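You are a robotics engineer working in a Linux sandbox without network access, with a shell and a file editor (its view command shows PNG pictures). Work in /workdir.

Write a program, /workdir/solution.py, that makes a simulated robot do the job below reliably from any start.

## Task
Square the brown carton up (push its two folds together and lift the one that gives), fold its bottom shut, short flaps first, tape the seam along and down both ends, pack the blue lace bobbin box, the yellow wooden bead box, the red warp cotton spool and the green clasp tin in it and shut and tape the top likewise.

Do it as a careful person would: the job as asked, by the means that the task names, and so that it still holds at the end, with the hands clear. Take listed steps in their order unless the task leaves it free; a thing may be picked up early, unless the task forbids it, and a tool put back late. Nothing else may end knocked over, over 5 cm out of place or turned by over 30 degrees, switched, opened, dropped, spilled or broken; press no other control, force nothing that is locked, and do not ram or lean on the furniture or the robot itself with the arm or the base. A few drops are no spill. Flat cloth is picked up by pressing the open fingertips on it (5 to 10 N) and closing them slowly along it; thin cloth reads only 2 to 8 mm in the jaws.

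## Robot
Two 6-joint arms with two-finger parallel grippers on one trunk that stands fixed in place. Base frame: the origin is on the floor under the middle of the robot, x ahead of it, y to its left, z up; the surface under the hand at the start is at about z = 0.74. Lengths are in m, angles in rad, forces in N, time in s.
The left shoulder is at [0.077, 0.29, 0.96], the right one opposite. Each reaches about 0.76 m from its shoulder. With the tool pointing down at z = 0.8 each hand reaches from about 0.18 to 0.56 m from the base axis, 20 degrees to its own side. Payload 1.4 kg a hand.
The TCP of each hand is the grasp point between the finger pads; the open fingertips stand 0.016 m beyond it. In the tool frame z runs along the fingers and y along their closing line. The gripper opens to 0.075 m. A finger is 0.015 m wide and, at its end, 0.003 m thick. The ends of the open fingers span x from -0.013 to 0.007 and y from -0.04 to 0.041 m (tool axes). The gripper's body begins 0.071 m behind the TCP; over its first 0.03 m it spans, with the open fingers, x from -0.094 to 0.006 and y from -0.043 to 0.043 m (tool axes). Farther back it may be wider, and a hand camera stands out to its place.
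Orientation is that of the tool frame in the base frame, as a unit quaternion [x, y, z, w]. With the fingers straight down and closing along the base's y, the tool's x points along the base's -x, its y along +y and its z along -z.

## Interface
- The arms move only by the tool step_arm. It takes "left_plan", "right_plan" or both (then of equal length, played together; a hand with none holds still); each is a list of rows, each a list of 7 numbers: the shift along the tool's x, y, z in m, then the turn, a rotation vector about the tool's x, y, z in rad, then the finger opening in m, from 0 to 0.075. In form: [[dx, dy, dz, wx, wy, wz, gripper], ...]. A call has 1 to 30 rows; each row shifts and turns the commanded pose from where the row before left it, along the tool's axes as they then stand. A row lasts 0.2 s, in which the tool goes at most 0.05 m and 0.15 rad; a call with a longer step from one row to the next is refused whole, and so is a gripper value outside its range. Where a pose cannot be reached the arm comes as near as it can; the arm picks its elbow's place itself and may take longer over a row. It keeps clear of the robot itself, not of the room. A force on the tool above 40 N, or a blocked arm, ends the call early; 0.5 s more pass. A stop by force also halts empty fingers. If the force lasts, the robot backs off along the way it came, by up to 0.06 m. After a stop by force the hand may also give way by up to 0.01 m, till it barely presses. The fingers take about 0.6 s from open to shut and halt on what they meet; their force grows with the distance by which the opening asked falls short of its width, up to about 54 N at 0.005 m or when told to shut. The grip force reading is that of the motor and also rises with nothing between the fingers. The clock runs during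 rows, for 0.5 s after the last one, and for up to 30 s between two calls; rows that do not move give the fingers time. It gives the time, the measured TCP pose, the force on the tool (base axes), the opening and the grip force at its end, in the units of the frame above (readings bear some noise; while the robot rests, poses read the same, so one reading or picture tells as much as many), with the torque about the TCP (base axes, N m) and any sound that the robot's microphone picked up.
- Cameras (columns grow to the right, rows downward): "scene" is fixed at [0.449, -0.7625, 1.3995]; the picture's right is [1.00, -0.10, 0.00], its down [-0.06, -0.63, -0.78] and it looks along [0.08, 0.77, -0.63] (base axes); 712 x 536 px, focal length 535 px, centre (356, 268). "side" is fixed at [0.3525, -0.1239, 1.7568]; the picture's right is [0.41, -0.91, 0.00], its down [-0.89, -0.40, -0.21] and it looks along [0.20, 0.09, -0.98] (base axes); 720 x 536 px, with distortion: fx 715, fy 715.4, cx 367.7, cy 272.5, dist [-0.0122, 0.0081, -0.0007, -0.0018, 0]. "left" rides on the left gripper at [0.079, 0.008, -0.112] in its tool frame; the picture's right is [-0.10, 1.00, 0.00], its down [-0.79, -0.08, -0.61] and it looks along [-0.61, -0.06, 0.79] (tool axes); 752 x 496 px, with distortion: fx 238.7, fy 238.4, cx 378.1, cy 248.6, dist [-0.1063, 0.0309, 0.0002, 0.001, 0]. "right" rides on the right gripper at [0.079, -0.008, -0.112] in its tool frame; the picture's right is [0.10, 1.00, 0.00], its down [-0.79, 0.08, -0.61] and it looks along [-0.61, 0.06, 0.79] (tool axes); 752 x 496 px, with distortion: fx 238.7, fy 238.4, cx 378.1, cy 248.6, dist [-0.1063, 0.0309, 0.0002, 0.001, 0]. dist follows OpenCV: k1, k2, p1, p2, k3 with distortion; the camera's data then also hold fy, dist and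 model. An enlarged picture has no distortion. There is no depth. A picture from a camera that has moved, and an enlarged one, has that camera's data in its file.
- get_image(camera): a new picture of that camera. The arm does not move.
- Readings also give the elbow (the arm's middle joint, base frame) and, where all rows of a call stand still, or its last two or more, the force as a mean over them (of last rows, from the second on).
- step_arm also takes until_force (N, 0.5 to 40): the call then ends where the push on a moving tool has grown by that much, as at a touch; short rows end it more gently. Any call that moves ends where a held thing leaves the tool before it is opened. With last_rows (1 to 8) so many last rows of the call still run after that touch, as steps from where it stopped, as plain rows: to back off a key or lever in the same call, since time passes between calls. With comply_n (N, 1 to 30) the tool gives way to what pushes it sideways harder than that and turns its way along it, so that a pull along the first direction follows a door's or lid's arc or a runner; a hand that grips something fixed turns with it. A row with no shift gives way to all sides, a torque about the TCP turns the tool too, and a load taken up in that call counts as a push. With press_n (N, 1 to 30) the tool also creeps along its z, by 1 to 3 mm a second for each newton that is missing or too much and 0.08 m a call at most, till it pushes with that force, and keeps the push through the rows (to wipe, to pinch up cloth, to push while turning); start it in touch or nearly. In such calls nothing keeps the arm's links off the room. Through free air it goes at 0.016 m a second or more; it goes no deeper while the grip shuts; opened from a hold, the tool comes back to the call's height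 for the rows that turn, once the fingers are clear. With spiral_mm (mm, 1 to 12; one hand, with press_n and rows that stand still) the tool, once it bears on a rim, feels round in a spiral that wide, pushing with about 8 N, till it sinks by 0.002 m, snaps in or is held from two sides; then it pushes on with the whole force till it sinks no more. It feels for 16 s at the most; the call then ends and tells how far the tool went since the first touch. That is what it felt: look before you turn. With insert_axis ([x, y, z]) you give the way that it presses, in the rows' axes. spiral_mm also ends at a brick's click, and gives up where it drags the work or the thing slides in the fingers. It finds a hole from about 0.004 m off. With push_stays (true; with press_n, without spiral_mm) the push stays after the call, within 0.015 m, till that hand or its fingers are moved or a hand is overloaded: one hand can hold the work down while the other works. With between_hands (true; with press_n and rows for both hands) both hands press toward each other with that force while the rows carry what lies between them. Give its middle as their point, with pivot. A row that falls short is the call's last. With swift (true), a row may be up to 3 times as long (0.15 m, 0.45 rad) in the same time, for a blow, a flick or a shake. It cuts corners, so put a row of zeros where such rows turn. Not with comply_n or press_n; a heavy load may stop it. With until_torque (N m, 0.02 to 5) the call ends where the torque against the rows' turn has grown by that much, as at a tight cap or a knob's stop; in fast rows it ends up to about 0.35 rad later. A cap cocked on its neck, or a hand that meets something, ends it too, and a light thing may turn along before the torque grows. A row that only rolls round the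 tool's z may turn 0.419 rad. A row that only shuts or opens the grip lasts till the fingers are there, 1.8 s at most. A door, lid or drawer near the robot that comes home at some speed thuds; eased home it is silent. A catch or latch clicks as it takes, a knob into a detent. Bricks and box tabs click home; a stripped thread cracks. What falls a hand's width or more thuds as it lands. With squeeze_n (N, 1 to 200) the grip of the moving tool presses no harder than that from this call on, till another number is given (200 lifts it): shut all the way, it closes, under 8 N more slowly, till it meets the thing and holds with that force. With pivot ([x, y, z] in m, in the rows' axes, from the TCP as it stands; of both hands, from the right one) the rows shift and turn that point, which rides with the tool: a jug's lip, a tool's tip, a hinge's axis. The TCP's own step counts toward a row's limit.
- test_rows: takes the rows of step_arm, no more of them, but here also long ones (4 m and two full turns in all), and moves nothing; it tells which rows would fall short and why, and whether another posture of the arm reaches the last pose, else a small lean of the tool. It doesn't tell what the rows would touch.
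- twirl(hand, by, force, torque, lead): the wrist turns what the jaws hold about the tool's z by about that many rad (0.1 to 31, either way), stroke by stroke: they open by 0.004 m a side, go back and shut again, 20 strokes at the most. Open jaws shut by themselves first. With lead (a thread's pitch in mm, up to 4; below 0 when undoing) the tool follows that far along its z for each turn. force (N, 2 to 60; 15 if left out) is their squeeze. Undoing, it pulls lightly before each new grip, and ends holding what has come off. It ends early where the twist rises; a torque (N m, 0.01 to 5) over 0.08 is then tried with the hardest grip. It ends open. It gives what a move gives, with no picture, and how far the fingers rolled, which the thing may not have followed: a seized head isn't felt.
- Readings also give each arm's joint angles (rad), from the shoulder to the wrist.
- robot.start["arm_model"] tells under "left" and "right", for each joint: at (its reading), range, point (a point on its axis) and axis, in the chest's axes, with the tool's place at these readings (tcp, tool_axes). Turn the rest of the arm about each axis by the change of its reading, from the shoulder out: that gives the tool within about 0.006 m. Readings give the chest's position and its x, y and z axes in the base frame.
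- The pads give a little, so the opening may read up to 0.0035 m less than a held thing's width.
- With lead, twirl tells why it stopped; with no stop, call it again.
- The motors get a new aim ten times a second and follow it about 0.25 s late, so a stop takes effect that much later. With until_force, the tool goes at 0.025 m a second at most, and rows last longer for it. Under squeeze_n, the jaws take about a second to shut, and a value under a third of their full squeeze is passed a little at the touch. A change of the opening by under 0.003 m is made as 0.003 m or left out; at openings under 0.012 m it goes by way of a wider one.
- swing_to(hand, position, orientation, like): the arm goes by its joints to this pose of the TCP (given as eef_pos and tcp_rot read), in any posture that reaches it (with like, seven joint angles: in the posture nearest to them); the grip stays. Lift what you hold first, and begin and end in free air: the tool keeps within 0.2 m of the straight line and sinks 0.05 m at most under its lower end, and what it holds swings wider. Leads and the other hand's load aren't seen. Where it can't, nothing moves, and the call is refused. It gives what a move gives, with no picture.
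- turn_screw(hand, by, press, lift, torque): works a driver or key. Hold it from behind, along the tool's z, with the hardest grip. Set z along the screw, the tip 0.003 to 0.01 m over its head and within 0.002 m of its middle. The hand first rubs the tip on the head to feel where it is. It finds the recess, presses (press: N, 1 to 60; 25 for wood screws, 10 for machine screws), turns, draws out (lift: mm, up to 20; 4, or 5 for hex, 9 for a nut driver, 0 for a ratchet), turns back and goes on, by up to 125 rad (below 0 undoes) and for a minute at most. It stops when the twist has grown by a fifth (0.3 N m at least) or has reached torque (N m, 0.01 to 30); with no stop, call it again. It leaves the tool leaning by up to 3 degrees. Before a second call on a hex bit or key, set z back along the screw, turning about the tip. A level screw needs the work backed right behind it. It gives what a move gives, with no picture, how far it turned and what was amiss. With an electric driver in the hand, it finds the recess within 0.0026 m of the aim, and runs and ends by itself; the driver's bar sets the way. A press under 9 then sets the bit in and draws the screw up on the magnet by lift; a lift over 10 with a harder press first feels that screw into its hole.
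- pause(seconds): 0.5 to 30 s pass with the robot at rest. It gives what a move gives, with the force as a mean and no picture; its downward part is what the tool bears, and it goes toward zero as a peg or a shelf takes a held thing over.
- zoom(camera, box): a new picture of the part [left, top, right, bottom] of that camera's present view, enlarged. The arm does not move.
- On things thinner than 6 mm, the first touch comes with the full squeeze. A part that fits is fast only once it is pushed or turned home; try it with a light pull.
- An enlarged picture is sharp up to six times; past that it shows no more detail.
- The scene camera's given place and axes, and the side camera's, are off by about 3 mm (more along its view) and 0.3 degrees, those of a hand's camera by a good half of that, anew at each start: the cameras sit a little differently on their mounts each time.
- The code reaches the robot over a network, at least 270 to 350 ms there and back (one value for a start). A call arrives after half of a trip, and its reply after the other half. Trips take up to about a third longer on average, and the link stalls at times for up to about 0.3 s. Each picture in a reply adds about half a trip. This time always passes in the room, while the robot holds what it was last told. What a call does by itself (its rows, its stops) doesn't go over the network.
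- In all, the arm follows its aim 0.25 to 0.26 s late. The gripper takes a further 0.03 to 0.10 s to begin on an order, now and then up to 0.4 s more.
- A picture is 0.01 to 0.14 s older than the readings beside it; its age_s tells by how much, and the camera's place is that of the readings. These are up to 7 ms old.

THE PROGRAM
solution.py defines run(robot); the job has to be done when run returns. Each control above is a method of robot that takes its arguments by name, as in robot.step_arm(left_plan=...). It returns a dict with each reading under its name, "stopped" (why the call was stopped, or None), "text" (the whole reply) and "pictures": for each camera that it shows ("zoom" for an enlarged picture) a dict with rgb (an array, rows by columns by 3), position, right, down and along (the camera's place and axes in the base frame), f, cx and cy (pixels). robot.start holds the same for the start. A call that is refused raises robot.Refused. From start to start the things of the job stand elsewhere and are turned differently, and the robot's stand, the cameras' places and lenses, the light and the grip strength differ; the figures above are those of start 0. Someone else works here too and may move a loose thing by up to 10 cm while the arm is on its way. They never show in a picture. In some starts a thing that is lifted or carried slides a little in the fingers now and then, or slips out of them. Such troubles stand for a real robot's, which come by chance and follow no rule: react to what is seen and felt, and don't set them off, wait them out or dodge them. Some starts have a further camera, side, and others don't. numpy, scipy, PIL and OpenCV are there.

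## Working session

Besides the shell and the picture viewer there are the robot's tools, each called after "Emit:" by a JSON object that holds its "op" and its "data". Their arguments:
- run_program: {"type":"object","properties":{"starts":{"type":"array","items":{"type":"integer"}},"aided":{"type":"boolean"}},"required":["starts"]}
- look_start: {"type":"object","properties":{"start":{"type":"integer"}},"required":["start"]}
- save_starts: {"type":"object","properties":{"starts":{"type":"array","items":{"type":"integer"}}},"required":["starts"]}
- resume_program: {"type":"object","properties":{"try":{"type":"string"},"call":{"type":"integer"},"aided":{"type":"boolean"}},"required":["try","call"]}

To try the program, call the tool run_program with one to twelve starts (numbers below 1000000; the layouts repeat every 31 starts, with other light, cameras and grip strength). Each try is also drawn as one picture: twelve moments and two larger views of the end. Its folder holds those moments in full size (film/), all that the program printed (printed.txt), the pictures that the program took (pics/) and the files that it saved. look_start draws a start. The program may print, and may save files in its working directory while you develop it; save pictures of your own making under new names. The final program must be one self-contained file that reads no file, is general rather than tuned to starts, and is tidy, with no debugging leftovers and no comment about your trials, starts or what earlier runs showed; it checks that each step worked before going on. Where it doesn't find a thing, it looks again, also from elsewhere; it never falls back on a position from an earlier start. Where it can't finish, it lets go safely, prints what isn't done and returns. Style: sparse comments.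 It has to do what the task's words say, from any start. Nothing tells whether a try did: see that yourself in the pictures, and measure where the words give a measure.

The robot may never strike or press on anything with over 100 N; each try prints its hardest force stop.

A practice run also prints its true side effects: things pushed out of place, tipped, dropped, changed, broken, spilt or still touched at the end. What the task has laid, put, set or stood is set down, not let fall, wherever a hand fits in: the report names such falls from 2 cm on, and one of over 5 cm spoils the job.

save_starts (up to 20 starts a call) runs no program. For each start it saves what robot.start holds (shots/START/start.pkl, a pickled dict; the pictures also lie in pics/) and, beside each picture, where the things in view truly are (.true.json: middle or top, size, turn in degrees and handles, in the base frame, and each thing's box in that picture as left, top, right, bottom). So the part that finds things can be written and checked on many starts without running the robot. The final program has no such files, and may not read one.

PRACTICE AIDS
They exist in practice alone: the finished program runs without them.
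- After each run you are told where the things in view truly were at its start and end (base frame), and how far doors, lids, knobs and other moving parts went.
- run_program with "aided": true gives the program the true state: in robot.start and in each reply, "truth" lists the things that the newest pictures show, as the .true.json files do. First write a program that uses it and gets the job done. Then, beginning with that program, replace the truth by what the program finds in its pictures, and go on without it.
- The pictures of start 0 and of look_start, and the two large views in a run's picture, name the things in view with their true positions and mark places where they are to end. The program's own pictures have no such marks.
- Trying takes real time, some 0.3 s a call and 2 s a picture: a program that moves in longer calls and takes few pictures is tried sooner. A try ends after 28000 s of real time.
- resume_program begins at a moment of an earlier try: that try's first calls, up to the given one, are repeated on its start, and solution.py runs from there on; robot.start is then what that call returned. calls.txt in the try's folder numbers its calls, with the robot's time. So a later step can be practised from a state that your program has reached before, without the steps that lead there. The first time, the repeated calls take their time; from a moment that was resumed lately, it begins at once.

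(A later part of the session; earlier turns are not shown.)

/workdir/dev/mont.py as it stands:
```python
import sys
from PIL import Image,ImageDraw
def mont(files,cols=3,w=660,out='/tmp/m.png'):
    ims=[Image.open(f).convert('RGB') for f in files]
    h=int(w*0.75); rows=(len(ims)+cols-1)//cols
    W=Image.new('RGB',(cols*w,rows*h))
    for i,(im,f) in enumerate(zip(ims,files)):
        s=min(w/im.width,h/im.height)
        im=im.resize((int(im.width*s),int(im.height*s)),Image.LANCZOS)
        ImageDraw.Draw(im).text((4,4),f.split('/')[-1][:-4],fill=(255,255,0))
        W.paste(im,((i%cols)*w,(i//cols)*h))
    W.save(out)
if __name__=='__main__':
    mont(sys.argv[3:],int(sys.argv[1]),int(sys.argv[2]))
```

```bash
cd /workdir/src; cat h_fold.py i_tape.py j_turn.py k_pack.py
```

```text
# ---------------------------------------------------------------- folding the flaps

TAPING = on_table((0.43, -0.145, rad(42)))


def short_pose(box, hand, angle, gap=0.003, push=0.0, arm=0.043, opening=0.065):
    """The inner fingertip behind a short flap at that angle; the outer finger hangs outside the end wall."""
    s = -SIDE[hand]
    R = frame((np.tan(rad(30)), -s * np.tan(rad(20)), -1), -heading(rad(-10 * s)))
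    flap = Pose((0, s * 0.1015, -0.003), rot((1, 0, 0), s * rad(angle)))
    tip = flap((0.015, s * gap, arm))
    pose = box * Pose(tip + s * R[:, 1] * opening / 2, R).back(TIP)
    return leaning(hand, pose, (box * flap).R @ (0, -s * push, 0), box(tip))


def spread(A):
    """Bends both short flaps outward, out of the way of the packing hand."""
    at = lambda h, *a, **k: short_pose(A.carton.pose, h, *a, **k)
    approach(A, {h: 0.065 for h in HANDS}, **{h: at(h, 0, -0.028, arm=0.095) for h in HANDS})
    plan = (0, 0), (-10, 2.5), (-20, 4), (-35, 3.6), (-50, 3.3), (-70, 3.2), (-90, 3.3)
    A.move(*[[at(h, 0, -0.028)] + [at(h, a, -0.003, -f) for a, f in plan] for h in HANDS], step=0.012, rest=5)
    A.move(*[[at(h, a, -0.003) for a in (-70, -45)] + [at(h, -20, -0.01, arm=0.095)] for h in HANDS], step=0.02)
    A.carton.upper[2:] = rad(-50)


def fold_short(A, most):
    """Creases each short flap against its end wall, and with both in the fingers brings the carton to the taping place."""
    box, goal = A.carton.pose, A.carton.resting(TAPING, 0)
    at = lambda h, *a, **k: short_pose(box, h, *a, **k)
    pinch = 0.043 * np.sin(rad(most)) + 0.0042
    shut = lambda h, place: short_pose(place, h, most, 0.0015, opening=pinch)
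    plan = (0, 0), (10, 2.5), (20, 4.2), (30, 3.8), (45, 3.5), (60, 3.2), (75, 3.2), (90, 3.3), (115, 3.5)
    against = [max(0, f * np.cos(rad(a))) for a, f in plan]
    if A.carton.upper[2:].min() < rad(-20):
        approach(A, {h: 0.065 for h in HANDS}, **{h: at(h, 0, 0.088, arm=0.02) for h in HANDS})
        A.move(*[[at(h, 0, 0.03, 1, 0.025), at(h, 0, push=2.5), at(h, 20, push=3.5), at(h, 35, push=3.5)] for h in HANDS], step=0.012)
        A.move(at('left', 0, 0.03), [at('right', 0, 0.03), at('right', 0, 0.03, arm=-0.012)], step=0.02)
        A.carton.upper[2:] = 0
    else:
        approach(A, {h: 0.065 for h in HANDS}, left=at('left', 0, 0.03), right=at('right', 0, 0.03, arm=-0.012))
    A.move([at('left', a, push=f) for a, f in plan], [at('right', 0, push=f, arm=-0.012) for f in against], step=0.01)
    A.move(shut('left', box), at('right', 0, 0.02), grip={'left': pinch}, step=0.02, rest=1)
    A.move([leaning('left', shut('left', box), -f * box.R[:, 1]) for f in against], [at('right', a, push=f) for a, f in plan], step=0.01)
    A.move(right=shut('right', box), grip={'right': pinch}, step=0.02, rest=1)
    A.carton, A.carton.upper[2:] = goal, rad(90)
    A.move(*[[shut(h, box.toward(goal.pose, k / 4)) for k in range(5)] for h in HANDS], step=0.01, rest=8)
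    box = goal.pose
    A.move(*[[at(h, a) for a in (115, 90, 70)] + [at(h, 70).back(0.05)] for h in HANDS], grip={h: 0.065 for h in HANDS}, step=0.02)


def long_pose(box, hand, angle, gap=0.004, push=0.0, arm=0.053, aside=0.0):
    """The shut fingertips behind a long flap at that angle: the left hand has the far flap, the right hand the near one."""
    s = -SIDE[hand]
    inward, across, roll = rad({'left': (40, -55, 160), 'right': (40, 20, 75)}[hand])
    flap = Pose((s * 0.0715, 0, 0), rot((0, 1, 0), -s * rad(angle)))
    pose = box * tip_pose(flap((s * gap, 0.02, arm)), (-s * np.tan(inward), np.tan(across), -1), heading(roll))
    return leaning(hand, pose, (box * flap).R @ (-s * push, 0, 0) - s * aside * box.R[:, 0])


def fold_long(A):
    box = A.carton.pose
    at = lambda h, *a, **k: long_pose(box, h, *a, **k)
    plan = (0, 0), (10, 3.5), (20, 6), (30, 5.5), (45, 5), (60, 4.5), (75, 4.5), (90, 7)
    against = [f * np.cos(rad(a)) for a, f in plan]
    approach(A, {h: 0 for h in HANDS}, left=at('left', 0, 0.03, arm=0), right=at('right', 0, 0.03))
    A.move([at('left', 0, push=f, arm=-0.006) for f in against], [at('right', a, push=f) for a, f in plan], step=0.01)
    A.move([at('left', 0, 0.02, arm=0), at('left', 0, 0.02)], at('right', 90, push=9, arm=0.045), step=0.02)
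    A.move([at('left', a, push=f) for a, f in plan], [at('right', 90, push=9, arm=0.045, aside=0.6 * f) for f in against], step=0.01)
    A.pause(2)
    log('   long tips', [box.inv()(A.read(h)((0, 0, TIP))) for h in HANDS])
    A.move(*[[at(h, a) for a in (90, 65, 40)] + [at(h, 30, 0.03)] for h in HANDS], step=0.015)
    A.carton.upper[:2] = rad(51)


# ---------------------------------------------------------------- taping

def gun_grip(back, tilt, side):
    return Pose((-back, 0.033, -0.007), frame((np.sin(tilt), 0, -np.cos(tilt)), (side, 0, 0)))


WORK_GRIP = gun_grip(0.19, rad(25), 1)
HANDLE = 0.024
GUN_READY = on_table((0.43, -0.53, rad(58)))
GUN_BALLS = np.array([(-0.105, 0.058, 0, 0.059), (0, 0, 0, 0.03), (-0.04, 0.02, 0, 0.035), (-0.27, 0.033, 0, 0.022)])


def shift_gun(A, goal):
    if 'gun' not in A.things:
        seek(A, 'gun')

    def plan():
        ends = [(p * GUN_MIDDLE).shifted(up * UP) for p in (A.things['gun'], goal) for up in (0, 0.03)]
        grips = [gun_grip(0.22, rad(tilt), -1) for tilt in range(0, 50, 5)]
        return ends[0] * max(grips, key=lambda g: min(margin('right', [p * g for p in ends]), rad(8))), 0.05

    pose = take(A, 'right', 'gun', HANDLE, plan)
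    start = A.things['gun']
    A.home = A.home or start
    way = [start.toward(goal, k / 4) * start.inv() * pose for k in range(5)]
    A.move(right=[p.shifted(0.028 * UP) for p in way], step=0.02)
    set_down(A, 'right', way[-1])
    A.things['gun'] = goal
    spot(A, 'gun', 'right')


def take_gun(A):
    def plan():
        if abs(wrap(A.things['gun'].yaw - GUN_READY.yaw)) > rad(15):
            shift_gun(A, free_place(A, 'gun', GUN_READY, 0.02))
        return A.things['gun'] * GUN_MIDDLE * WORK_GRIP, 0.05

    if 'gun' not in A.things:
        seek(A, 'gun')
    pose = take(A, 'right', 'gun', HANDLE, plan)
    A.load['right'] = placed(WORK_GRIP.inv(), GUN_BALLS)
    A.move(right=pose.shifted(0.15 * UP))


def lay_gun(A):
    pose = A.held['right'][2]
    go(A, room(A, 'gun'), right=pose.shifted(0.12 * UP))
    A.move(right=pose.shifted(0.04 * UP))
    set_down(A, 'right', pose)


def gun_pose(roller, along, lean):
    """The gun upright over its roller, its handle leaning back from the way it goes."""
    down, side = -mix(UP, along, rad(lean)), np.cross(UP, along)
    return Pose(roller, np.column_stack([down, np.cross(side, down), side]))


def taper(box, y, z, lean, force=(0, 0), x=0.0):
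    roller = box((x, y, z))
    gun = gun_pose(roller, box.R[:, 1], lean)
    return leaning('right', leaning('right', gun * WORK_GRIP, 5.3 * UP, gun((-0.11, 0.05, 0))), box.R @ (0, *force), roller)


def hold_pose(box, z, y=0.075, force=0.0, against=0.0):
    return leaning('left', box * tip_pose((0, y, z), (0, -np.tan(rad(42)), -1), (0, 1, 0)), -force * UP - against * box.R[:, 1])


def keep_pose(box, z, force=0.0, y=0.04):
    return leaning('left', box * tip_pose((0.05, y, z), (-1, -0.9, -1), (0, 1, 0)), -force * UP)


def tape(A):
    """The left hand holds the flaps down; the gun goes up one end, along the seam and down the other end."""
    box = A.carton.pose
    at = lambda *a, **k: taper(box, *a, **k)
    hold = lambda against: hold_pose(box, 0.006, force=16, against=against)
    take_gun(A)
    approach(A, {'left': 0.06}, left=hold_pose(box, 0.08))
    A.move(left=hold_pose(box, 0.045), step=0.012)
    A.move(left=[hold_pose(box, z, force=f) for z, f in ((0.035, 3), (0.02, 7), (0.006, 14))], step=0.008)
    A.carton.upper[:2] = np.pi / 2
    go(A, room(A, 'gun'), right=at(-0.17, -0.04, 0, x=-0.03))
    A.move([hold(0), hold(0), hold(5)], [at(-0.135, -0.062, 0), at(-0.115, -0.062, 0), at(-0.115, -0.062, 0, (7, 0))], step=0.008, rest=4)
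    where(A)
    A.move(right=[at(-0.115, z, 0, (7, 1)) for z in (-0.055, -0.02)], step=0.004)
    A.move([hold(5), hold(4), hold(3), hold(1), hold(0)], [at(-0.115, -0.01, 0, (7, 1))]
           + [at(-0.103 - 0.012 * np.cos(a), 0.003 + 0.011 * np.sin(a), 5, (6 - 5 * np.sin(a), -7 * np.sin(a))) for a in rad([0, 30, 60, 90])]
           + [at(-0.02, 0.013, 10, (0.5, -8))], step=0.008)
    where(A)
    A.move(left=[hold_pose(box, 0.006, force=3), hold_pose(box, 0.03, 0.08)], step=0.012)
    A.move(left=keep_pose(box, 0.03), grip={'left': 0})
    A.move(left=[keep_pose(box, 0.005), keep_pose(box, 0.003, 12)], step=0.008)
    A.move(right=[at(0.04, 0.013, 15, (0.5, -7)), at(0.09, 0.013, 20, (0.5, -6)), at(0.108, 0.013, 25, (0, -2)), at(0.13, 0.008, 35),
                  at(0.13, -0.015, 58)], step=0.009)
    A.move(right=[at(0.113, -0.015, 58), at(0.113, -0.015, 58, (-3, 0)), at(0.113, -0.06, 58, (-3, -0.5))], step=0.008)
    where(A)
    A.heard = ''
    for lean in 42, 36, 31, 26:
        A.move(right=at(0.113, -0.06, lean, (-3, 0)), step=0.008)
        if 'snap' in A.heard:
            break
    A.move([keep_pose(box, 0.003, 6), keep_pose(box, 0.005), keep_pose(box, 0.05).back(0.05)],
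           [at(0.14, -0.055, 40), at(0.15, 0, 30), at(0.13, 0.06, 20)], step=0.015)
    rest(A, 'left')
    lay_gun(A)


# ---------------------------------------------------------------- turning the carton

TURNING = on_table((0.44, -0.1, 0))


def carry(A, place, angle=0.0):
    """Takes the carton by its end walls, rolls it about the seam's direction and sets it down with its middle over the place."""
    start = A.carton
    stages = {t: start.resting(start.place.toward(place, t), start.tilt + t * angle) for t in np.arange(9) / 8}
    lift, force = (0.014, 10) if angle else (0.005, 8)
    spot = -0.05 if start.lower.max() < 1 else -0.024

    def clamp(hand, stance, t, lift=0.0, gap=0.0, force=0.0):
        steep, slope, spin = stance
        axes = stages[t].place.R
        inward = SIDE[hand] * axes[:, 1]
        tip = stages[t].pose((0, 0, spot)) + lift * UP - (0.106 + gap - 0.0005 * force) * inward
        grip = tip_pose(tip, mix(axes @ rot_y(slope + (t - 0.5) * angle)[:, 0], inward, steep), inward)
        grip = grip.turned(grip.R[:, 2], spin)
        return leaning(hand, grip, force * inward, tip) if force else grip

    def stance_for(hand):
        boxes = {t: room(A, 'carton') + [stages[t].bounds()] for t in (0, 0.5, 1)}
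        def cost(*stance):
            poses = {t: clamp(hand, stance, t, gap=0.02) for t in boxes}
            return (stance[0] - 0.8) ** 2 - 0.4 * margin(hand, poses.values()) + sum(hardship(hand, poses[t], 0, boxes[t], 0.02) for t in boxes)
        stance, price = cheapest(cost, (0.5, 1.15), (0.3, 1.9), (-2, 4.5))
        log('   stance', hand, np.degrees(stance).round(), round(price, 2))
        return stance

    stances = {h: stance_for(h) for h in HANDS}
    both = lambda *rows: [[clamp(h, stances[h], *row) for row in rows] for h in HANDS]
    approach(A, {h: 0 for h in HANDS}, **{h: clamp(h, stances[h], 0, gap=0.035) for h in HANDS})
    A.carton, A.doubts = stages[1], [start] * (angle != 0)
    A.move(*both((0, 0, 0.004), (0, 0, 0, 3), (0, 0, 0, force)), step=0.01)
    if WATCH:
        for t in list(stages)[::2]:
            A.move(*both(*[(u, lift, 0, force) for u in stages if t - 0.2 < u <= t]), step=0.012, turn=0.07)
            show(A, at=start.middle, size=0.25); true_box(A)
    A.move(*both(*[(t, lift, 0, force) for t in stages if not WATCH], (1, -0.001, 0, force)), step=0.012, turn=0.07)
    A.move(*both((1, -0.001, 0, 3), (1, 0, 0.004), (1, 0, 0.035)), step=0.008)


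def bring(A, place, distance=0.025, degrees=8):
    """Sees to it that the opened carton stands at the place."""
    for _ in range(3):
        inspect(A)
        if A.carton.place.near(place, distance, degrees):
            return
        carry(A, place)
    raise Trouble('the carton does not come to its place')


def upend(A):
    """Rolls the carton, a quarter turn at a time, till the end to be worked on is up."""
    for _ in range(8):
        inspect(A)
        if abs(A.carton.tilt) < 0.5:
            return
        if A.carton.place.near(TURNING, 0.05, 12):
            carry(A, TURNING, -np.pi / 2 if 0 < A.carton.tilt < 2.5 else np.pi / 2)
        else:
            carry(A, TURNING)
    raise Trouble('the carton does not turn over')


def change_ends(A):
    old = A.carton
    A.carton = Carton(old.pose * Pose((0, 0, -0.1), rot_y(np.pi)), -old.skew, old.lower[[1, 0, 2, 3]], rad([87, 87, 95, 95]))


# ---------------------------------------------------------------- packing

PACKING = on_table((0.44, -0.19, rad(7)))
STAGE = on_table((0.405, 0.045, rad(8)))
SLOTS = dict(zip(ITEMS, ((-0.03, 0.033), (0.03, -0.05), (0.028, 0.026), (-0.03, -0.06))))
FLOOR = -0.099


def plan_pack(A, name):
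    """The right hand's grip that suits both the item where it lies and its slot in the carton."""
    length, width, height = ITEMS[name][1]
    slot = A.carton.pose * flat_pose((*SLOTS[name], FLOOR), np.pi / 2)
    boxes = room(A, name, 'carton') + A.carton.panels() + [bounds(pose, SHAPES[n]) for n, pose in A.packed.items()]
    opening = min(OPEN, width + 0.024)

    def way(spin, pitch, depth, along, lean, nod):
        start = A.things[name].turned(UP, spin if name in ROUND else np.pi * round(spin / np.pi))
        grip = item_grip(name, pitch, depth, along * (length - width))
        end = slot.turned(slot.R[:, 0], lean).turned(slot.R[:, 1], nod)
        return start * grip, end.shifted((slot.p[2] - end(item_shape(name))[:, 2].min()) * UP) * grip

    def cost(spin, pitch, depth, along, lean, nod):
        pick, put = way(spin, pitch, depth, along, lean, nod)
        wishes = (0.02 - depth) / 0.025, along, lean / 0.6, nod / 0.3
        return np.square(wishes).sum() + hardship('right', pick, opening, boxes) + hardship('right', put, width + 0.004, boxes, 0.012)

    x, price = cheapest(cost, (-np.pi, np.pi), (-0.3, 0.5), (0.008, 0.02), (-0.35, 0.35), (-0.25, 0.25), (-0.14, 0.14))
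    log('   pack', name, np.degrees(x[[1, 4, 5]]).round(), x[2:4], round(price, 2))
    return price, slot, *way(*x), opening


def pack(A, name):
    width = ITEMS[name][1][1]
    if name not in A.things:
        seek(A, name)
    for _ in range(3):
        if A.things[name].near(Pose(STAGE.p, A.things[name].R), 0.1, 1) and plan_pack(A, name)[0] < 1.5:
            break
        shift_item(A, name, free_place(A, name, STAGE, 0.02))
    rest(A, 'left')
    slot = put = None

    def plan():
        nonlocal slot, put
        price, slot, pick, put, opening = plan_pack(A, name)
        if price > 2:
            raise Trouble(f'the {name} lies awkwardly')
        return pick, opening

    pick = take(A, 'right', name, width, plan)
    A.load['right'] = item_balls(name, pick.inv() * A.things[name])
    over = put.shifted(0.195 * UP - 0.6 * SLOTS[name][0] * A.carton.pose.R[:, 0])
    A.move(right=eased('right', pick.shifted(0.09 * UP), rad(3)))
    go(A, room(A, name), right=eased('right', over, rad(3)))
    show(A, 'right')
    A.move(right=[over.toward(put, 0.3), put.shifted(0.05 * UP)], step=0.02)
    set_down(A, 'right', put, width + 0.008)
    A.packed[name] = slot
    del A.things[name]
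    A.move(right=eased('right', over, rad(3)), grip={'right': OPEN * 0.7})
    show(A, 'right')
```

```bash
cd /workdir/src; cat l_job.py x_job.py cfg.py x_t.py x_t2.py build.sh; cat dev.py; cat ../last.sh ../logs.sh
```

```text
# ---------------------------------------------------------------- the job

WORKPLACE = on_table((0.44, -0.15, 0)), (0.18, 0.235, 0.1)


def get_ready(A):
    A.calibrate(A.survey())
    for name in SHAPES:
        if name not in A.things:
            seek(A, name)


def clear_table(A):
    """Takes the tape gun and the items out of the carton's way."""
    flat = A.things['carton']
    sweep = [bounds(flat.toward(SQUARING, t), SHAPES['carton']) for t in np.linspace(0.2, 1, 5)]
    if not A.things['gun'].near(Pose(A.things['gun'].p, GUN_READY.R), 1, 10):
        shift_gun(A, free_place(A, 'gun', GUN_READY, 0.02, sweep))
    for name in sorted(ITEMS, key=lambda n: A.things[n].p[0] if n in A.things else 0):
        if name not in A.things:
            seek(A, name)
        if min(clear_of_box(outline_points(name, A.things[name]), *box) - gap for box, gap in [(WORKPLACE, 0)] + [(b, 0.012) for b in sweep]) < 0:
            shift_item(A, name, free_place(A, name, on_table((0.47, 0.25, 0)), 0.035, sweep + [WORKPLACE]))


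def open_up(A):
    for _ in range(8):
        see_flat(A)
        start = A.things['carton']
        if start.near(SQUARING, 0.022, 7):
            return square(A)
        drag(A, on_table((*SQUARING.p[:2], start.yaw + np.clip(wrap(SQUARING.yaw - start.yaw), -0.6, 0.6))))
    raise Trouble('the flat carton does not come to its place')


def check_flaps(A, which, low, high, what):
    angles = np.degrees(A.carton.flap_angles(inspect(A, 0.15), -50, 5, 50, 90))
    log('   flaps', angles.round())
    A.carton.upper = rad(angles)
    if not ((low < angles[which]) & (angles[which] < high)).all():
        raise Trouble(what)


def close_short(A, most):
    inspect(A)
    if not A.carton.place.near(TAPING, 0.07, 50):
        bring(A, TAPING)
    fold_short(A, most)
    check_flaps(A, [2, 3], 45, 180, 'a short flap stays up')


def close_long(A):
    bring(A, TAPING, 0.03, 10)
    fold_long(A)
    check_flaps(A, [0, 1], 32, 180, 'a long flap stays up')


def seal(A):
    bring(A, TAPING, 0.03, 10)
    tape(A)
    if (A.carton.taped(inspect(A)) < 0.1).any():
        raise Trouble('the tape does not cover the seam and both ends')


def open_top(A):
    bring(A, PACKING, 0.018, 6)
    spread(A)
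    check_flaps(A, [2, 3], -100, -30, 'a short flap stands in the way')


def put_back(A):
    shift_gun(A, A.home)
    if not A.things['gun'].near(A.home, 0.03, 15):
        raise Trouble('the tape gun is not back in its place')


def let_go(A):
    """Sets down what is held and draws both hands back."""
    for h in HANDS:
        try:
            if h in A.held:
                name, _, pose, _ = A.held[h]
                A.move(**{h: eased(h, A.read(h).back(0.03).shifted(0.06 * UP))})
                go(A, room(A, name), **{h: eased(h, pose.shifted(0.07 * UP))})
                set_down(A, h, pose)
            A.load[h] = NOTHING
            A.move(**{h: A.read(h)}, grip={h: min(OPEN, A.opening(h) + 0.008)})
            A.move(**{h: eased(h, A.read(h).back(0.06).shifted(0.02 * UP))}, step=0.02)
            A.reset(h)
        except (Trouble, A.robot.Refused) as trouble:
            print(f'While letting go: {trouble}')


def insist(A, step, *arguments):
    for tries_left in range(3, -1, -1):
        try:
            return step(A, *arguments)
        except (Trouble, A.robot.Refused) as trouble:
            print(f'Setback: {trouble}')
            log('!!SETBACK', step.__name__, trouble)
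            let_go(A)
            if not tries_left:
                raise Trouble(trouble)


JOB = [('find the things', get_ready),
       ('make room', clear_table),
       ('square the carton up', open_up),
       ('stand it bottom up', upend),
       ("fold the bottom's short flaps", close_short, 157),
       ("fold the bottom's long flaps", close_long),
       ('tape the bottom', seal),
       ('change ends', change_ends),
       ('turn the carton over', upend),
       ('open the top', open_top),
       *[(f'pack the {name}', pack, name) for name in ITEMS],
       ("fold the top's short flaps", close_short, 142),
       ("fold the top's long flaps", close_long),
       ('tape the top', seal),
       ('put the tape gun back', put_back)]


def run(robot):
    A, S = begin(robot, CK)
    for k, (what, *step) in enumerate(JOB):
        if k <= S.get('k', FIRST - 1):
            continue
        log('==== STEP', k, what, 't', A.state['time'])
        try:
            insist(A, *step)
        except Trouble as trouble:
            print(f'Not done ({trouble}): ' + '; '.join(s[0] for s in JOB[k:]))
            return
        mark(A, f's{k}', k=k)
        if k >= LAST:
            return
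FIRST, LAST = 0, 99
WATCH = True
def run(robot):
    A, S = begin(robot, CK)
    if 'k' not in S:
        change_ends(A)
    for _ in range(1 if 'k' in S else 2):
        inspect(A)
        carry(A, TURNING, np.pi / 2)
    inspect(A)
def trial(A):
    """The left hand stops the left fold, the right hand pushes the right one and lifts it over."""
    flat = A.things['carton']
    v, u = flat.R[:, 0], -flat.R[:, 1]
    origin = flat.p - 0.07 * u
    fold_error = 0.0

    def blocker(gap, lift=0.0, tilt=27, push=0.0):
        pose = tip_pose(origin - (gap + 0.103) * u + (lift + 0.001) * UP, mix(-UP, u, rad(tilt)), -v)
        return leaning('left', pose, push * (u - 0.3 * UP))

    def lifter(angle, lean=0, push=0.0, down=0.0, lift=0.0, gap=0.0):
        fold = origin + (0.1 + gap + fold_error) * u + (0.006 + lift) * UP + 0.14 * mix(u, UP, rad(angle))
        z = mix(-UP, u, rad(lean))
        pose = tip_pose(fold + 0.011 * z + 0.0142 * mix(u, UP, rad(lean)), z, u)
        return leaning('right', pose, -push * u - down * UP, fold)

    go(A, room(A), left=blocker(0.012, 0.05), right=lifter(2, lift=0.05, gap=0.012), grip={'left': 0, 'right': 0.045})
    A.feel(left=blocker(0.012), right=lifter(2, gap=0.012))
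    A.move(blocker(0.012, -0.003), lifter(2, gap=0.012, lift=0.004))
    A.move(right=lifter(2, gap=-0.038, lift=0.004), step=0.008, rest=1)
    fold_error = (A.read('right').p - lifter(2).p) @ u
    log('   felt', fold_error)
    for lean, low, tilt, high in (0, 0.0, 27, 0), (-12, 0.0, 27, 0), (-22, 0, 27, 0), (0, 0.003, 27, 0.005), (-12, 0.0, 27, 0.005), (-12, 0, 8, 0), (10, 0, 27, 0):
        log('VARIANT', lean, low, tilt, high)
        A.move(blocker(0.016, -0.003 + high, tilt), lifter(2, lean, gap=0.012, lift=0.002), step=0.015)
        A.move(blocker(0.010, -0.003 + high, tilt), lifter(2, lean, gap=0.006, lift=low + 0.001), step=0.015)
        A.move(blocker(0.010, -0.003 + high, tilt, push=4), lifter(2, lean, 7, lift=low + 0.001), step=0.015)
        for f in 12, 17, 21:
            A.move(blocker(0.008, -0.003 + high, tilt, push=0.7 * f), lifter(6, lean, f, lift=low + 0.001), step=0.015, rest=1)
            A.look('side'); log('   lw', f, A.robot.truth['brown carton left wall']['now'], A.robot.truth['brown carton back wall']['now'])
            if A.robot.truth['brown carton left wall']['now'] > 3: break
        A.move(blocker(0.010, -0.003 + high, tilt, push=3), lifter(2, lean, 4, lift=low + 0.001), step=0.015)


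def run(robot):
    A, S = begin(robot, CK)
    trial(A)
#!/bin/bash
# build.sh [-r RUN NAME] files...
cd /workdir/src
CK="CK = None"
if [ "$1" = "-r" ]; then d=$(ls -d /workdir/runs/$2* | head -1); CK="CK = '$(cat $d/ck_$3.txt)'"; echo $(basename $d) $(grep "MARK $3 " $d/log.txt); shift 3; fi
{ cat [a-w]_*.py; for f in "$@"; do cat $f; done; echo; echo "$CK"; } > ../solution.py
python3 -m py_compile ../solution.py
# ---- dev only
import pickle, base64, zlib
np.set_printoptions(precision=4, suppress=True, linewidth=200)
LOG = open('log.txt', 'w')
REC = []


def log(*a):
    print(*a, file=LOG, flush=True)


class Proxy:
    def __init__(self, robot, n=0):
        self._r = robot
        self.n = n
        self.start = robot.start
        self.Refused = robot.Refused
        self.truth = {}; self.now = {}
        self._take(robot.start)

    def _take(self, r):
        t = r.get('truth')
        if t:
            t = t['things'] if isinstance(t, dict) else t
            self.now = {x['name']: x for x in t}
            self.truth.update(self.now)

    def __getattr__(self, name):
        f = getattr(self._r, name)
        def call(**kw):
            r = f(**kw)
            self.n += 1
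            self._take(r)
            return r
        return call


_send = Arms.send


def send(self, track, **options):
    for h, t in track.items():
        m = margin(h, t)
        if m < 0.026:
            k = int(np.argmin([joints(h, p)[1] for p in t]))
            log('   !!MARGIN', h, round(np.degrees(m), 1), 'call', self.robot.n + 1, 'row', k, np.round(np.degrees(joints(h, t[k])[0])))
    n = max(map(len, track.values()))
    at = lambda h, k: actual(h, track[h][k], self.fault[h]) if h in track else self.cmd[h]
    apart = min((clear_of_balls(*[arm_balls(h, at(h, k), self.grip[h]) for h in HANDS]), k) for k in range(n))
    if apart[0] < 0.015:
        log('   !!APART', round(apart[0], 3), 'row', apart[1], 'of', n, 'call', self.robot.n + 1)
    aim = {h: actual(h, t[-1], self.fault[h]) for h, t in track.items()}
    try:
        _send(self, track, **options)
    finally:
        report(self, track, aim)


def report(self, track, aim):
    REC.append((self.robot.n, {h: (c.p, c.R) for h, c in self.cmd.items()}, {k: v for k, v in self.state.items() if k != 'pictures'}))
    extra = [l[:110] for l in self.state['text'].split('\n') if not l.startswith(('time', 'left_', 'right_', 'chest', 'stops so')) and 'joints allow' not in l]
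    for h in track:
        m = self.read(h)
        i = lambda v: ' '.join(f'{x:.0f}' for x in v)
        log(f"#{self.robot.n} t{self.state['time']:.0f} {h[0]} [{i(m.p * 1000)}] e[{i((m.p - aim[h].p) * 1000)}|"
            f"{i(np.degrees(Rot.from_matrix(m.R @ aim[h].R.T).as_rotvec()))}] F[{i(self.force(h))}] o{self.opening(h) * 1000:.1f}", extra or '')
        extra = None


Arms.send = send


def show(arms, cam='scene', at=None, size=0.2):
    r = arms.robot
    if at is not None:
        c = CAMS[cam]
        q = np.array([c['right'], c['down'], c['along']]) @ (np.asarray(at) - c['position'])
        x, y, w = c['cx'] + c['f'] * q[0] / q[2], c['cy'] + c['f'] * q[1] / q[2], c['f'] * size / q[2]
        H, W = c['shape']
        x, y = np.clip(x, w, W - w), np.clip(y, 0.75 * w, H - 0.75 * w)
        r.zoom(camera=cam, box=[int(x - w), int(y - 0.75 * w), int(x + w), int(y + 0.75 * w)])
    else:
        r.get_image(camera=cam)
    th = getattr(r, 'now', {})
    short = lambda n: ''.join(w[0] for w in n.split()[2:4])
    log(f'   PIC{r.n}', ' '.join(f"{short(n)}={t['now']:.0f}" for n, t in sorted(th.items()) if 'now' in t and 'carton' in n),
        *[f"{n[-6:]}{t['centre']} {t.get('yaw', '')} {t.get('tilt', '')}" for n, t in sorted(th.items()) if n in ('brown carton', 'red tape gun')])
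    return th


CAMS = {}


def truth(A):
    t = A.robot.truth
    if 'brown carton left wall' in t and 'brown carton right wall' in t:
        l, r = [vec(*t[f'brown carton {n} wall']['centre']) for n in HANDS]
        short = lambda n: ''.join(w[0] for w in n.split()[2:4])
        log('   TRUE ', (l + r) / 2, round(np.degrees(bearing(l - r)) - 90), ' '.join(f"{short(n)}={x['now']:.0f}" for n, x in sorted(t.items()) if 'now' in x and 'carton' in n))


def begin(robot, packed=None):
    """Returns the robot and a dict of saved variables."""
    if packed is None:
        arms = Robot(Proxy(robot))
        for k, c in robot.start['pictures'].items():
            CAMS[k] = {**{a: b for a, b in c.items() if a != 'rgb'}, 'shape': c['rgb'].shape[:2]}
        return arms, {}
    n, state, cams, truth, saved = loads(zlib.decompress(base64.b64decode(packed)))
    arms = Robot.__new__(Robot)
    arms.carton = None; arms.heard = ''; arms.held = {}; arms.packed = {}; arms.doubts = []; arms.home = None
    arms.__dict__.update(state)
    arms.robot, arms.state = Proxy(robot, n), robot.start
    if arms.carton: c = arms.carton; arms.carton = Carton(c.pose, c.skew, c.upper, c.lower)
    arms.robot.truth = truth
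    CAMS.update(cams)
    return arms, saved


def dumps(x):
    import io
    class P(pickle.Pickler):
        def persistent_id(self, o):
            if isinstance(o, type) and globals().get(o.__name__) is o:
                return o.__name__
    f = io.BytesIO(); P(f, protocol=2).dump(x)
    return f.getvalue()


def loads(b):
    import io
    class U(pickle.Unpickler):
        def persistent_load(self, name):
            return globals()[name]
    return U(io.BytesIO(b)).load()


def mark(arms, name, **saved):
    if not REC or REC[-1][0] != arms.robot.n:
        arms.move(right=arms.cmd['right'])
    data = (arms.robot.n, {k: v for k, v in arms.__dict__.items() if k not in ('robot', 'state')}, CAMS, arms.robot.truth, saved)
    open(f'ck_{name}.txt', 'w').write(base64.b64encode(zlib.compress(dumps(data))).decode())
    pickle.dump(REC, open('rec.pkl', 'wb'))
    log(f'== MARK {name} call {arms.robot.n}')



_view = Robot.view
VIEWS = []


def view(self, camera, pic):
    v = _view(self, camera, pic)
    VIEWS.append((self.robot.n, camera, {k: x for k, x in self.state.items() if k not in ('pictures', 'truth', 'arm_model')},
                  {k: x for k, x in pic.items() if k != 'rgb'}, v.pose.p, v.pose.R, v.balls, dict(self.robot.now)))
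    pickle.dump(VIEWS, open('views.pkl', 'wb'))
    return v


Robot.view = view

FAKE = False


def where(A, cam=None, **k):
    G = A.carton.pose.inv() * A.read('right') * WORK_GRIP.inv()
    msg = f"   roller {np.round(G.p * 1000)} lean {np.degrees(np.arctan2(-G.R[1, 0], -G.R[2, 0])):.0f} side {np.degrees(np.arcsin(G.R[0, 0])):.0f} yaw {np.degrees(np.arcsin(G.R[1, 2])):.0f}"
    if cam:
        th = show(A, cam, **k)
        if 'red tape gun' in th:
            c = A.carton.pose.inv()(th['red tape gun']['centre'])
            msg += f" true-est centre {np.round((c - G((-0.1415, 0.0505, 0))) * 1000)}"
    log(msg)


def true_box(A):
    t = A.robot.now
    g = lambda n: vec(*t[n]['centre']) if n in t else None
    l, r, f, b = g('brown carton left wall'), g('brown carton right wall'), g('brown carton'), g('brown carton back wall')
    c = (l + r) / 2 if l is not None and r is not None else (f + b) / 2 if b is not None and f is not None else None
    if c is None or f is None:
        return log('   BOX ?', l, r, f, b)
    x = unit(c - f)
    log('   BOX', c, 'roll', round(np.degrees(np.arctan2(-x[2], np.hypot(x[0], x[1])))), 'left', l, 'right', r)


def true_of(A, name):
    t = A.robot.now.get({'gun': 'red tape gun'}.get(name, name))
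    return t and (t['centre'], t.get('yaw'), t.get('tilt'))
WATCH = False
#!/bin/bash
# last.sh cols width [first picture index] : log + montage of the newest run
d=$(ls -d /workdir/runs/* | tail -1); echo $d; cat $d/log.txt | cut -c1-260 | tail -${4:-60}
python3 /workdir/dev/mont.py ${1:-3} ${2:-500} $(ls $d/pics/*.png | grep -v /000_ | tail -${3:-12})
#!/bin/bash
# logs.sh pattern : matching log lines of all starts of the newest run
n=$(ls /workdir/runs | tail -1 | cut -d_ -f1); date
for d in /workdir/runs/${n}_*; do echo "--- $(basename $d)"; grep -- "$1" $d/log.txt | cut -c1-${2:-200}; tail -4 $d/printed.txt | cut -c1-200; done
```

```bash
cd /workdir/dev/src_060; cat g_square.py; cat j_turn.py
```

```text
# ---------------------------------------------------------------- squaring

SQUARING = on_table((0.45, -0.17, rad(3)))


def see_flat(A):
    A.things['carton'], fit = locate(step_back(A, A.things['carton'].p), SHAPES['carton'], A.things['carton'])
    log('   flat', numbers(A.things['carton']), fit.support)


def drag(A, start, goal):
    """Slides the flat carton under two fingertips."""
    across = heading(np.pi / 2 + start.yaw - start.toward(goal, 0.5).yaw)
    spots = {h: start.inv()(start.p - SIDE[h] * 0.095 * across + 0.009 * UP) for h in HANDS}

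    def pose(h, place, lift=0.0, over=0.0):
        out = unit((place(spots[h]) - shoulder(h)) * (1, 1, 0))
        beyond = over * unit(goal(spots[h]) - start(spots[h]))
        return tip_pose(place(spots[h]) + lift * UP + beyond, mix(-UP, out, leans[h]), -out)

    leans = {h: rad(10) for h in HANDS}
    for h in HANDS:
        while leans[h] < rad(40) and margin(h, [pose(h, p, lift) for p in (start, goal) for lift in (0, 0.06)]) < rad(8):
            leans[h] += rad(4)

    go(A, room(A), **{h: pose(h, start, 0.05) for h in HANDS}, grip={h: 0 for h in HANDS})
    A.move(*[pose(h, start, 0.002) for h in HANDS])
    A.move(*[[pose(h, start)] * 5 + [pose(h, start.toward(goal, k / 4)) for k in range(1, 5)] + [pose(h, goal, 0, 0.012)]
             for h in HANDS], step=0.009, press_n=7)
    A.move(*[pose(h, goal, 0.06) for h in HANDS])
    for h in HANDS:
        A.reset(h)
    A.things['carton'] = goal


def square(A):
    """The left hand stops the left fold, the right hand pushes the right one and lifts it over."""
    flat = A.things['carton']
    v, u = flat.R[:, 0], -flat.R[:, 1]
    origin = flat.p - 0.07 * u
    fold_error = 0.0

    def blocker(gap, lift=0.0, tilt=27, push=0.0):
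        pose = tip_pose(origin - (gap + 0.103) * u + (lift + 0.001) * UP, mix(-UP, u, rad(tilt)), -v)
        return leaning('left', pose, push * (u - 0.3 * UP))

    def lifter(angle, lean=0, push=0.0, down=0.0, lift=0.0, gap=0.0):
        fold = origin + (0.1 + gap + fold_error) * u + (0.006 + lift) * UP + 0.14 * mix(u, UP, rad(angle))
        z = mix(-UP, u, rad(lean))
        pose = tip_pose(fold + 0.011 * z + 0.0142 * mix(u, UP, rad(lean)), z, u)
        return leaning('right', pose, -push * u - down * UP, fold)

    def squeeze(*rows):
        A.move([blocker(0.01, -0.003, push=0.65 * f) for _, _, f in rows], [lifter(*row) for row in rows], step=0.012, turn=0.05)
        return np.linalg.norm(A.read('right')((-0.013, 0, 0.01)) - A.read('left')((0, 0, TIP)))

    go(A, room(A), left=blocker(0.012, 0.05), right=lifter(2, lift=0.05, gap=0.012), grip={'left': 0, 'right': 0.045})
    A.feel(left=blocker(0.012), right=lifter(2, gap=0.012))
    for lean in -10, -14, -7:
        A.move(blocker(0.012, -0.003), lifter(2, lean, gap=0.012, lift=0.003))
        A.move(right=lifter(2, lean, gap=-0.038 - fold_error, lift=0.003), step=0.008, rest=1)
        fold_error += (A.read('right').p - lifter(2, lean).p) @ u
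        shut = squeeze((2, lean, 7), (2, lean, 15), (3, lean, 20))
        closer = shut - squeeze((7, lean, 23), (7, lean - 6, 23), (8, lean + 4, 23), (16, lean, 21), (26, lean, 17), (36, lean, 11))
        log('   closer', fold_error, closer)
        if 0.002 < closer < 0.03:
            break
        if closer > 0.03:
            raise Trouble('the fold slipped from the finger')
        squeeze((26, lean, 10), (14, lean, 10), (4, lean, 8), (3, lean, 0))
        A.move(blocker(0.022, 0.002), lifter(2, lean, gap=0.02, lift=0.01), step=0.012)
    else:
        raise Trouble('the carton does not open')
    squeeze((45, -5, 7))
    plan = (55, -3, 6, 1), (65, 2, 5.5, 3), (75, 8, 5, 6), (85, 12, 4.5, 8)
    A.move(blocker(0.012, -0.002, 45), [lifter(*row) for row in plan], step=0.015)
    A.move([blocker(0.05, 0.02, 45), blocker(0.13, 0.2, 20)], step=0.04)
    plan = (95, 15, 3.5, 9), (105, 18, 2.5, 9), (115, 20, 1.5, 9), (125, 20, 1, 8), (134, 20, 1, 9)
    A.move(right=[lifter(*row) for row in plan], step=0.012)
    A.pause(4)
    plan = (130, 5), (115, 5), (100, 4), (90, 2)
    A.move(right=[lifter(a, 20, 1, down) for a, down in plan] + [lifter(85, lift=0.06, gap=0.02)], step=0.015)
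    del A.things['carton']
    A.carton = Carton(Pose(origin + fold_error * u - 0.05 * v + 0.0715 * UP, frame(-v, UP)))


# ---------------------------------------------------------------- standing it up

def flap_grip(pose, pitch, tilt=0.0, flap=None):
    """The right hand on the +x flap of a carton that is tilted about its lowest edge."""
    hinge = Pose((0.0715, 0.03, 0), np.eye(3)).turned((0, 1, 0), -tilt, (-0.073, 0, TABLE - pose.p[2])).p
    return pose * Pose(hinge - 0.058 * rot_y(pitch)[:, 0], frame(rot_y(pitch) @ heading(rad(10)), (0, -1, 0)))


def stand_up(A, goal):
    """Lifts the lying carton by its upper flap and sets it down on its far end."""
    lying = A.carton.pose
    edge = Pose(lying((0.0715, 0.03 + 0.07 * A.carton.skew, 0.07)), np.column_stack([-lying.R[:, 2], lying.R[:, 1], UP]))
    z = heading(rad(10))
    grip = edge * tip_pose((0.028, 0, 0), z, np.cross(z, UP)).turned((0, 1, 0), rad(35), (0, 0, 0))
    at = lambda ahead, up: grip.shifted(edge.R @ (ahead, 0, up))
    go(A, room(A), right=at(-0.05, 0), grip={'right': 0.07})
    A.move(right=at(0.008, 0), step=0.015)
    A.move(right=at(0.012, 0.025), step=0.008, grip={'right': 0}, rest=3)
    log('   flap', A.opening('right'))
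    A.move(right=at(0.03, 0.1), step=0.02)
    pitch = rad(80)
    above = flap_grip(goal, pitch, rad(22)).shifted(0.02 * UP)
    A.move(right=[A.cmd['right'].toward(above, 0.5).shifted(0.03 * UP), above], step=0.02)
    A.move(right=[flap_grip(goal, pitch, rad(t)) for t in (22, 15, 8, 0)], step=0.012, rest=1)
    A.jaws(right=0.04)
    A.move(right=[eased('right', A.cmd['right'].shifted(d * UP)) for d in (0.03, 0.06)])
    A.carton = Carton(goal, 0, (0, 0, 0, 0), A.carton.lower)


# ---------------------------------------------------------------- turning the carton

TURNING = on_table((0.44, -0.1, 0))


def carry(A, place, angle=0.0):
    """Takes the carton by its end walls, rolls it about the seam's direction and sets it down with its middle over the place."""
    start = A.carton.pose
    corners = start.inv()(np.vstack(A.carton.parts()[0][0]))
    level = flat_pose(start((0, 0, -0.05)), bearing(start.R[:, 1]) - np.pi / 2)
    inside = level.inv() * start
    stance = {'left': (60, 80, 180), 'right': (55, 60, -30) if angle else (35, 35, -60)}

    def middle(t, lift=0.0):
        between = level.toward(place, t)
        pose = Pose(between.p, between.R @ rot_y(t * angle))
        return pose.shifted((TABLE + lift - (pose * inside)(corners)[:, 2].min()) * UP)

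    def clamp(hand, t, lift=0.0, gap=0.0, force=0.0):
        pose, axes = middle(t, lift), level.toward(place, t).R
        steep, slope, spin = rad(stance[hand])
        inward = SIDE[hand] * axes[:, 1]
        tip = pose(0.012 * rot_y(-angle / 2)[:, 2]) - (0.1045 + gap) * inward
        grip = tip_pose(tip, mix(axes @ rot_y(slope + (t - 0.5) * angle)[:, 0], inward, steep), inward)
        return leaning(hand, grip.turned(grip.R[:, 2], spin), force * inward, tip)

    both = lambda *rows: [[clamp(h, *row) for row in rows] for h in HANDS]
    go(A, room(A), **{h: clamp(h, 0, gap=0.035) for h in HANDS}, grip={'left': 0.07, 'right': 0})
    A.move(*both((0, 0, 0.004), (0, 0, 0, 3), (0, 0, 0, 8)), step=0.01)
    show(A, at=start.p, size=0.25)
    A.move(*both(*[(t, 0.012, 0, 8) for t in np.linspace(0, 0.5, 6)]), step=0.012, turn=0.06)
    show(A, at=start.p, size=0.25)
    A.move(*both(*[(t, 0.012, 0, 8) for t in np.linspace(0.6, 1, 5)]), step=0.012, turn=0.06)
    show(A, at=start.p, size=0.25)
    A.move(*both((1, -0.001, 0, 8), (1, -0.001, 0, 3), (1, 0, 0.004), (1, 0, 0.035)), step=0.008)
    A.carton.pose = middle(1) * inside


def turn_over(A):
    carry(A, TURNING)
    inspect(A)
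    mark(A, 'yawed')
    carry(A, TURNING, np.pi / 2)
    inspect(A)
    mark(A, 'side')
    carry(A, TURNING, np.pi / 2)
    old = A.carton
    A.carton = Carton(old.pose * Pose((0, 0, -0.1), rot_y(np.pi)), -old.skew, old.lower[[1, 0, 2, 3]], old.upper[[1, 0, 2, 3]])
```

```bash
cd /workdir; cat runs/064_start24/log.txt | cut -c1-230 | head -70; ls runs/064_start24 runs/064_start24/pics; cat runs/064_start24/printed.txt | head -30
```

```text
#157 t330 l [349 99 1039] e[-2 -0 -1|0 0 -0] F[2 -1 2] o74.9 
#157 t330 r [307 -194 1053] e[2 -0 2|0 -0 -0] F[3 -1 2] o74.9 
   carton [ 0.4365 -0.0981  0.057 ] [  3. 180.   3.  -1.  -2.  -2.  -1.  87.  87.  95.  95.] 0.71 [('left', 100, 159), ('right', 102, 167), ('scene', 146, 182), ('side', 146, 176)]
   TRUE  [ 0.4355 -0.1025  0.86  ] 3 bb=90 bt=0 bw=93 fb=90 ft=1 lb=94 lt=0 lw=87 rb=95 rt=-0 rw=87
   stance left [55. 77. 78.] -0.13
   stance right [ 47.  59. -90.] -0.12
#162 t338 l [418 56 840] e[-2 0 1|-0 -0 -0] F[1 1 2] o0.0 
#162 t338 r [435 -251 841] e[0 0 4|-0 -0 0] F[1 -2 2] o0.0 
   carton [ 0.4342 -0.0987  0.0621] [  4. 180.   2.  -0.  -2.  -2.  -2.  87.  87.  95.  95.] 0.65 [('left', 129, 203), ('right', 100, 224), ('scene', 138, 175), ('side', 180, 232)]
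#167 t344 l [421 15 842] e[8 11 -8|2 -1 4] F[-4 16 5] o0.0 
#167 t344 r [433 -213 839] e[18 -18 -1|-3 -2 -7] F[-0 -12 2] o0.0 
#168 t345 l [417 16 846] e[4 12 -17|3 1 4] F[-2 10 -1] o0.0 
#168 t345 r [435 -212 854] e[19 -17 0|-3 -3 -7] F[2 -10 -3] o0.0 
   PIC169 bb=90 bw=93 fb=90 ft=-0 lb=94 lt=0 lw=87 rb=95 rt=-0 rw=87 carton[0.365, -0.103, 0.868] -84.0 90
   BOX [ 0.4365 -0.099   0.869 ] roll -1 left [0.427 0.002 0.863] right [ 0.446 -0.2    0.875]
#170 t348 l [414 17 868] e[3 13 -20|5 1 3] F[-1 10 -3] o0.0 
#170 t348 r [424 -211 878] e[15 -16 -6|-5 -3 -4] F[1 -12 -2] o0.0 
   PIC171 bb=90 bw=93 fb=90 ft=-0 lb=94 lt=0 lw=87 rb=95 rt=-0 rw=87 carton[0.373, -0.096, 0.916] -87.0 116
   BOX [ 0.4375 -0.097   0.8855] roll 25 left [0.432 0.004 0.879] right [ 0.443 -0.198  0.892]
#172 t351 l [412 17 877] e[1 12 -15|5 -0 2] F[-6 12 -1] o0.0 
#172 t351 r [419 -212 886] e[11 -16 -9|-6 -3 -2] F[-3 -9 0] o0.0 
   PIC173 bt=1 bw=93 fb=90 ft=-0 lb=92 lt=0 lw=87 rb=92 rt=-0 rw=87 carton[0.452, -0.098, 0.803] -89.0 56
   BOX [ 0.3925 -0.1015  0.843 ] roll -34 left [0.39  0.    0.842] right [ 0.395 -0.203  0.844]
#174 t353 l [413 17 864] e[-1 11 -13|4 -1 1] F[2 10 0] o0.0 
#174 t353 r [418 -212 872] e[6 -16 -11|-6 -3 1] F[-3 -10 1] o0.0 
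   PIC175 bt=1 bw=93 fb=90 ft=-0 lb=92 lt=0 lw=87 rb=92 rt=-0 rw=87 carton[0.421, -0.099, 0.781] -90.0 34
   BOX [ 0.38   -0.1015  0.8395] roll -55 left [0.38  0.    0.838] right [ 0.38  -0.203  0.841]
#176 t356 l [417 16 833] e[-3 10 -12|4 -1 -0] F[-2 12 1] o0.0 
#176 t356 r [420 -213 839] e[0 -17 -13|-6 -3 3] F[-4 -11 1] o0.0 
   PIC177 bb=90 bt=1 bw=93 ft=-0 lb=92 lt=0 lw=87 rb=92 rt=-0 rw=87 carton[0.391, -0.1, 0.753] -91.0 12
   BOX [ 0.3755 -0.1025  0.823 ] roll -77 left [ 0.377 -0.001  0.822] right [ 0.374 -0.204  0.824]
#178 t358 l [416 16 819] e[-4 10 -11|4 -0 -0] F[-4 10 2] o0.0 
#178 t358 r [418 -213 826] e[-1 -17 -11|-6 -2 3] F[-0 -12 0] o0.0 
#179 t361 l [418 54 821] e[-0 0 -0|0 0 -0] F[-5 -1 3] o0.0 
#179 t361 r [417 -251 827] e[0 2 3|0 -0 -0] F[-3 1 1] o0.0 
#180 t367 l [351 97 992] e[-3 0 -2|-0 1 0] F[0 -0 -1] o74.9 
#180 t367 r [308 -194 1006] e[-1 1 2|0 0 0] F[0 0 0] o74.9 
   carton [ 0.4451 -0.0998 -0.0202] [ -1. -90.  -3.  -2.  -3.  -3.  -1.  87.  87.  95.  95.] 0.68 [('left', 132, 178), ('right', 108, 195), ('scene', 98, 122), ('side', 98, 145)]
   carton [ 0.4105 -0.1023 -0.0152] [ -1. 180.  -0.  -1. -12.  -2.   5.  87.  87.  95.  95.] 0.48 [('left', 65, 152), ('right', 46, 142), ('scene', 85, 179), ('side', 117, 168)]
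   TRUE  [ 0.375  -0.1015  0.813 ] -1 bb=90 bt=1 bw=93 fb=90 ft=-0 lb=92 lt=0 lw=87 rb=92 rt=-0 rw=87
   stance left [57. 73. 90.] -0.02
   stance right [ 51.  60. -59.] -0.03
#185 t376 l [414 55 818] e[-1 -1 -0|0 -0 0] F[1 -1 2] o0.0 
#185 t376 r [407 -251 818] e[0 2 1|0 -0 0] F[1 -2 3] o0.0 
   carton [ 0.4445 -0.0998 -0.0177] [ -1. -90.  -3.  -2.  -2.  -2.  -1.  87.  87.  95.  95.] 0.66 [('left', 128, 176), ('right', 80, 172), ('scene', 101, 127), ('side', 126, 173)]
#190 t381 l [415 17 821] e[12 13 -8|2 -1 4] F[-1 18 4] o0.0 
#190 t381 r [408 -215 819] e[15 -14 -1|-3 -3 -5] F[-2 -15 -4] o0.0 
#191 t382 l [414 18 827] e[11 14 -15|3 0 5] F[1 12 -4] o0.0 
#191 t382 r [408 -214 832] e[15 -13 -3|-3 -2 -5] F[0 -12 -3] o0.0 
   PIC192 bb=90 bt=1 bw=93 ft=0 lb=92 lt=0 lw=87 rb=92 rt=-0 rw=87 carton[0.377, -0.097, 0.751] -91.0 2
   BOX [ 0.3785 -0.0985  0.8225] roll -88 left [0.38  0.003 0.819] right [ 0.377 -0.2    0.826]
#193 t385 l [417 19 847] e[9 15 -20|5 -0 4] F[-0 10 0] o0.0 
#193 t385 r [409 -213 856] e[10 -12 -7|-4 -2 -3] F[-1 -11 -3] o0.0 
   PIC194 bb=90 bt=1 bw=93 ft=0 lb=92 lt=0 lw=87 rb=92 rt=-0 rw=87 carton[0.396, -0.1, 0.761] -94.0 14
   BOX [ 0.3795 -0.096   0.8315] roll -76 left [0.386 0.005 0.823] right [ 0.373 -0.197  0.84 ]
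#195 t387 l [424 19 860] e[6 14 -17|5 -1 3] F[-3 12 -1] o0.0 
#195 t387 r [419 -213 871] e[7 -12 -8|-5 -2 -1] F[-4 -9 1] o0.0 
   PIC196 bb=90 bt=1 bw=93 fb=90 ft=0 lb=92 lt=0 lw=87 rb=92 rt=-0 rw=87 carton[0.419, -0.102, 0.773] -94.0 27
   BOX [ 0.387 -0.097  0.837] roll -63 left [0.394 0.004 0.828] right [ 0.38  -0.198  0.846]
#197 t390 l [433 17 856] e[2 12 -15|4 -1 2] F[-4 13 0] o0.0 
#197 t390 r [431 -214 865] e[3 -13 -11|-5 -3 1] F[-4 -11 1] o0.0 
   PIC198 bb=90 bt=1 bw=93 fb=90 ft=0 lb=92 lt=0 lw=87 rb=92 rt=-0 rw=87 carton[0.423, -0.102, 0.769] -93.0 24
   BOX [ 0.3935 -0.099   0.8345] roll -66 left [0.399 0.002 0.827] right [ 0.388 -0.2    0.842]
#199 t393 l [442 18 837] e[-1 12 -15|5 -1 0] F[-7 12 1] o0.0 
#199 t393 r [444 -214 848] e[-2 -13 -9|-4 -3 2] F[-6 -11 2] o0.0 
   PIC200 bb=90 bt=1 bw=93 fb=90 ft=0 lb=92 lt=0 lw=87 rb=92 rt=-0 rw=87 carton[0.408, -0.103, 0.758] -92.0 10
   BOX [ 0.398 -0.099  0.829] roll -81 left [0.401 0.002 0.819] right [ 0.395 -0.2    0.839]
#201 t394 l [442 17 825] e[-2 12 -13|4 -1 0] F[-6 13 2] o0.0 
#201 t394 r [443 -214 834] e[-3 -13 -8|-4 -2 3] F[-1 -13 3] o0.0 
#202 t397 l [443 55 826] e[-1 0 -3|0 -0 0] F[-4 -0 0] o0.0 
runs/064_start24:
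calls.txt
film
film.png
log.txt
pics
printed.txt
solution.py
views.pkl

runs/064_start24/pics:
197_left.json
197_left.png
198_right.json
198_right.png
199_scene.json
199_scene.png
200_side.json
200_side.png
202_left.json
202_left.png
203_right.json
203_right.png
204_scene.json
204_scene.png
205_side.json
205_side.png
208_zoom.json
208_zoom.png
210_zoom.json
210_zoom.png
212_zoom.json
212_zoom.png
214_zoom.json
214_zoom.png
216_zoom.json
216_zoom.png
221_left.json
221_left.png
222_right.json
222_right.png
223_scene.json
223_scene.png
224_side.json
224_side.png
226_left.json
226_left.png
227_right.json
227_right.png
228_scene.json
228_scene.png
229_side.json
229_side.png
232_zoom.json
232_zoom.png
234_zoom.json
234_zoom.png
236_zoom.json
236_zoom.png
238_zoom.json
238_zoom.png
240_zoom.json
240_zoom.png
245_left.json
245_left.png
246_right.json
246_right.png
247_scene.json
247_scene.png
248_side.json
248_side.png
```

```bash
cd /workdir; python3 dev/mont.py 3 500 runs/064_start24/pics/{208,210,212,214,216}_zoom.png runs/064_start24/pics/223_scene.png
```

```text
(no output)
```

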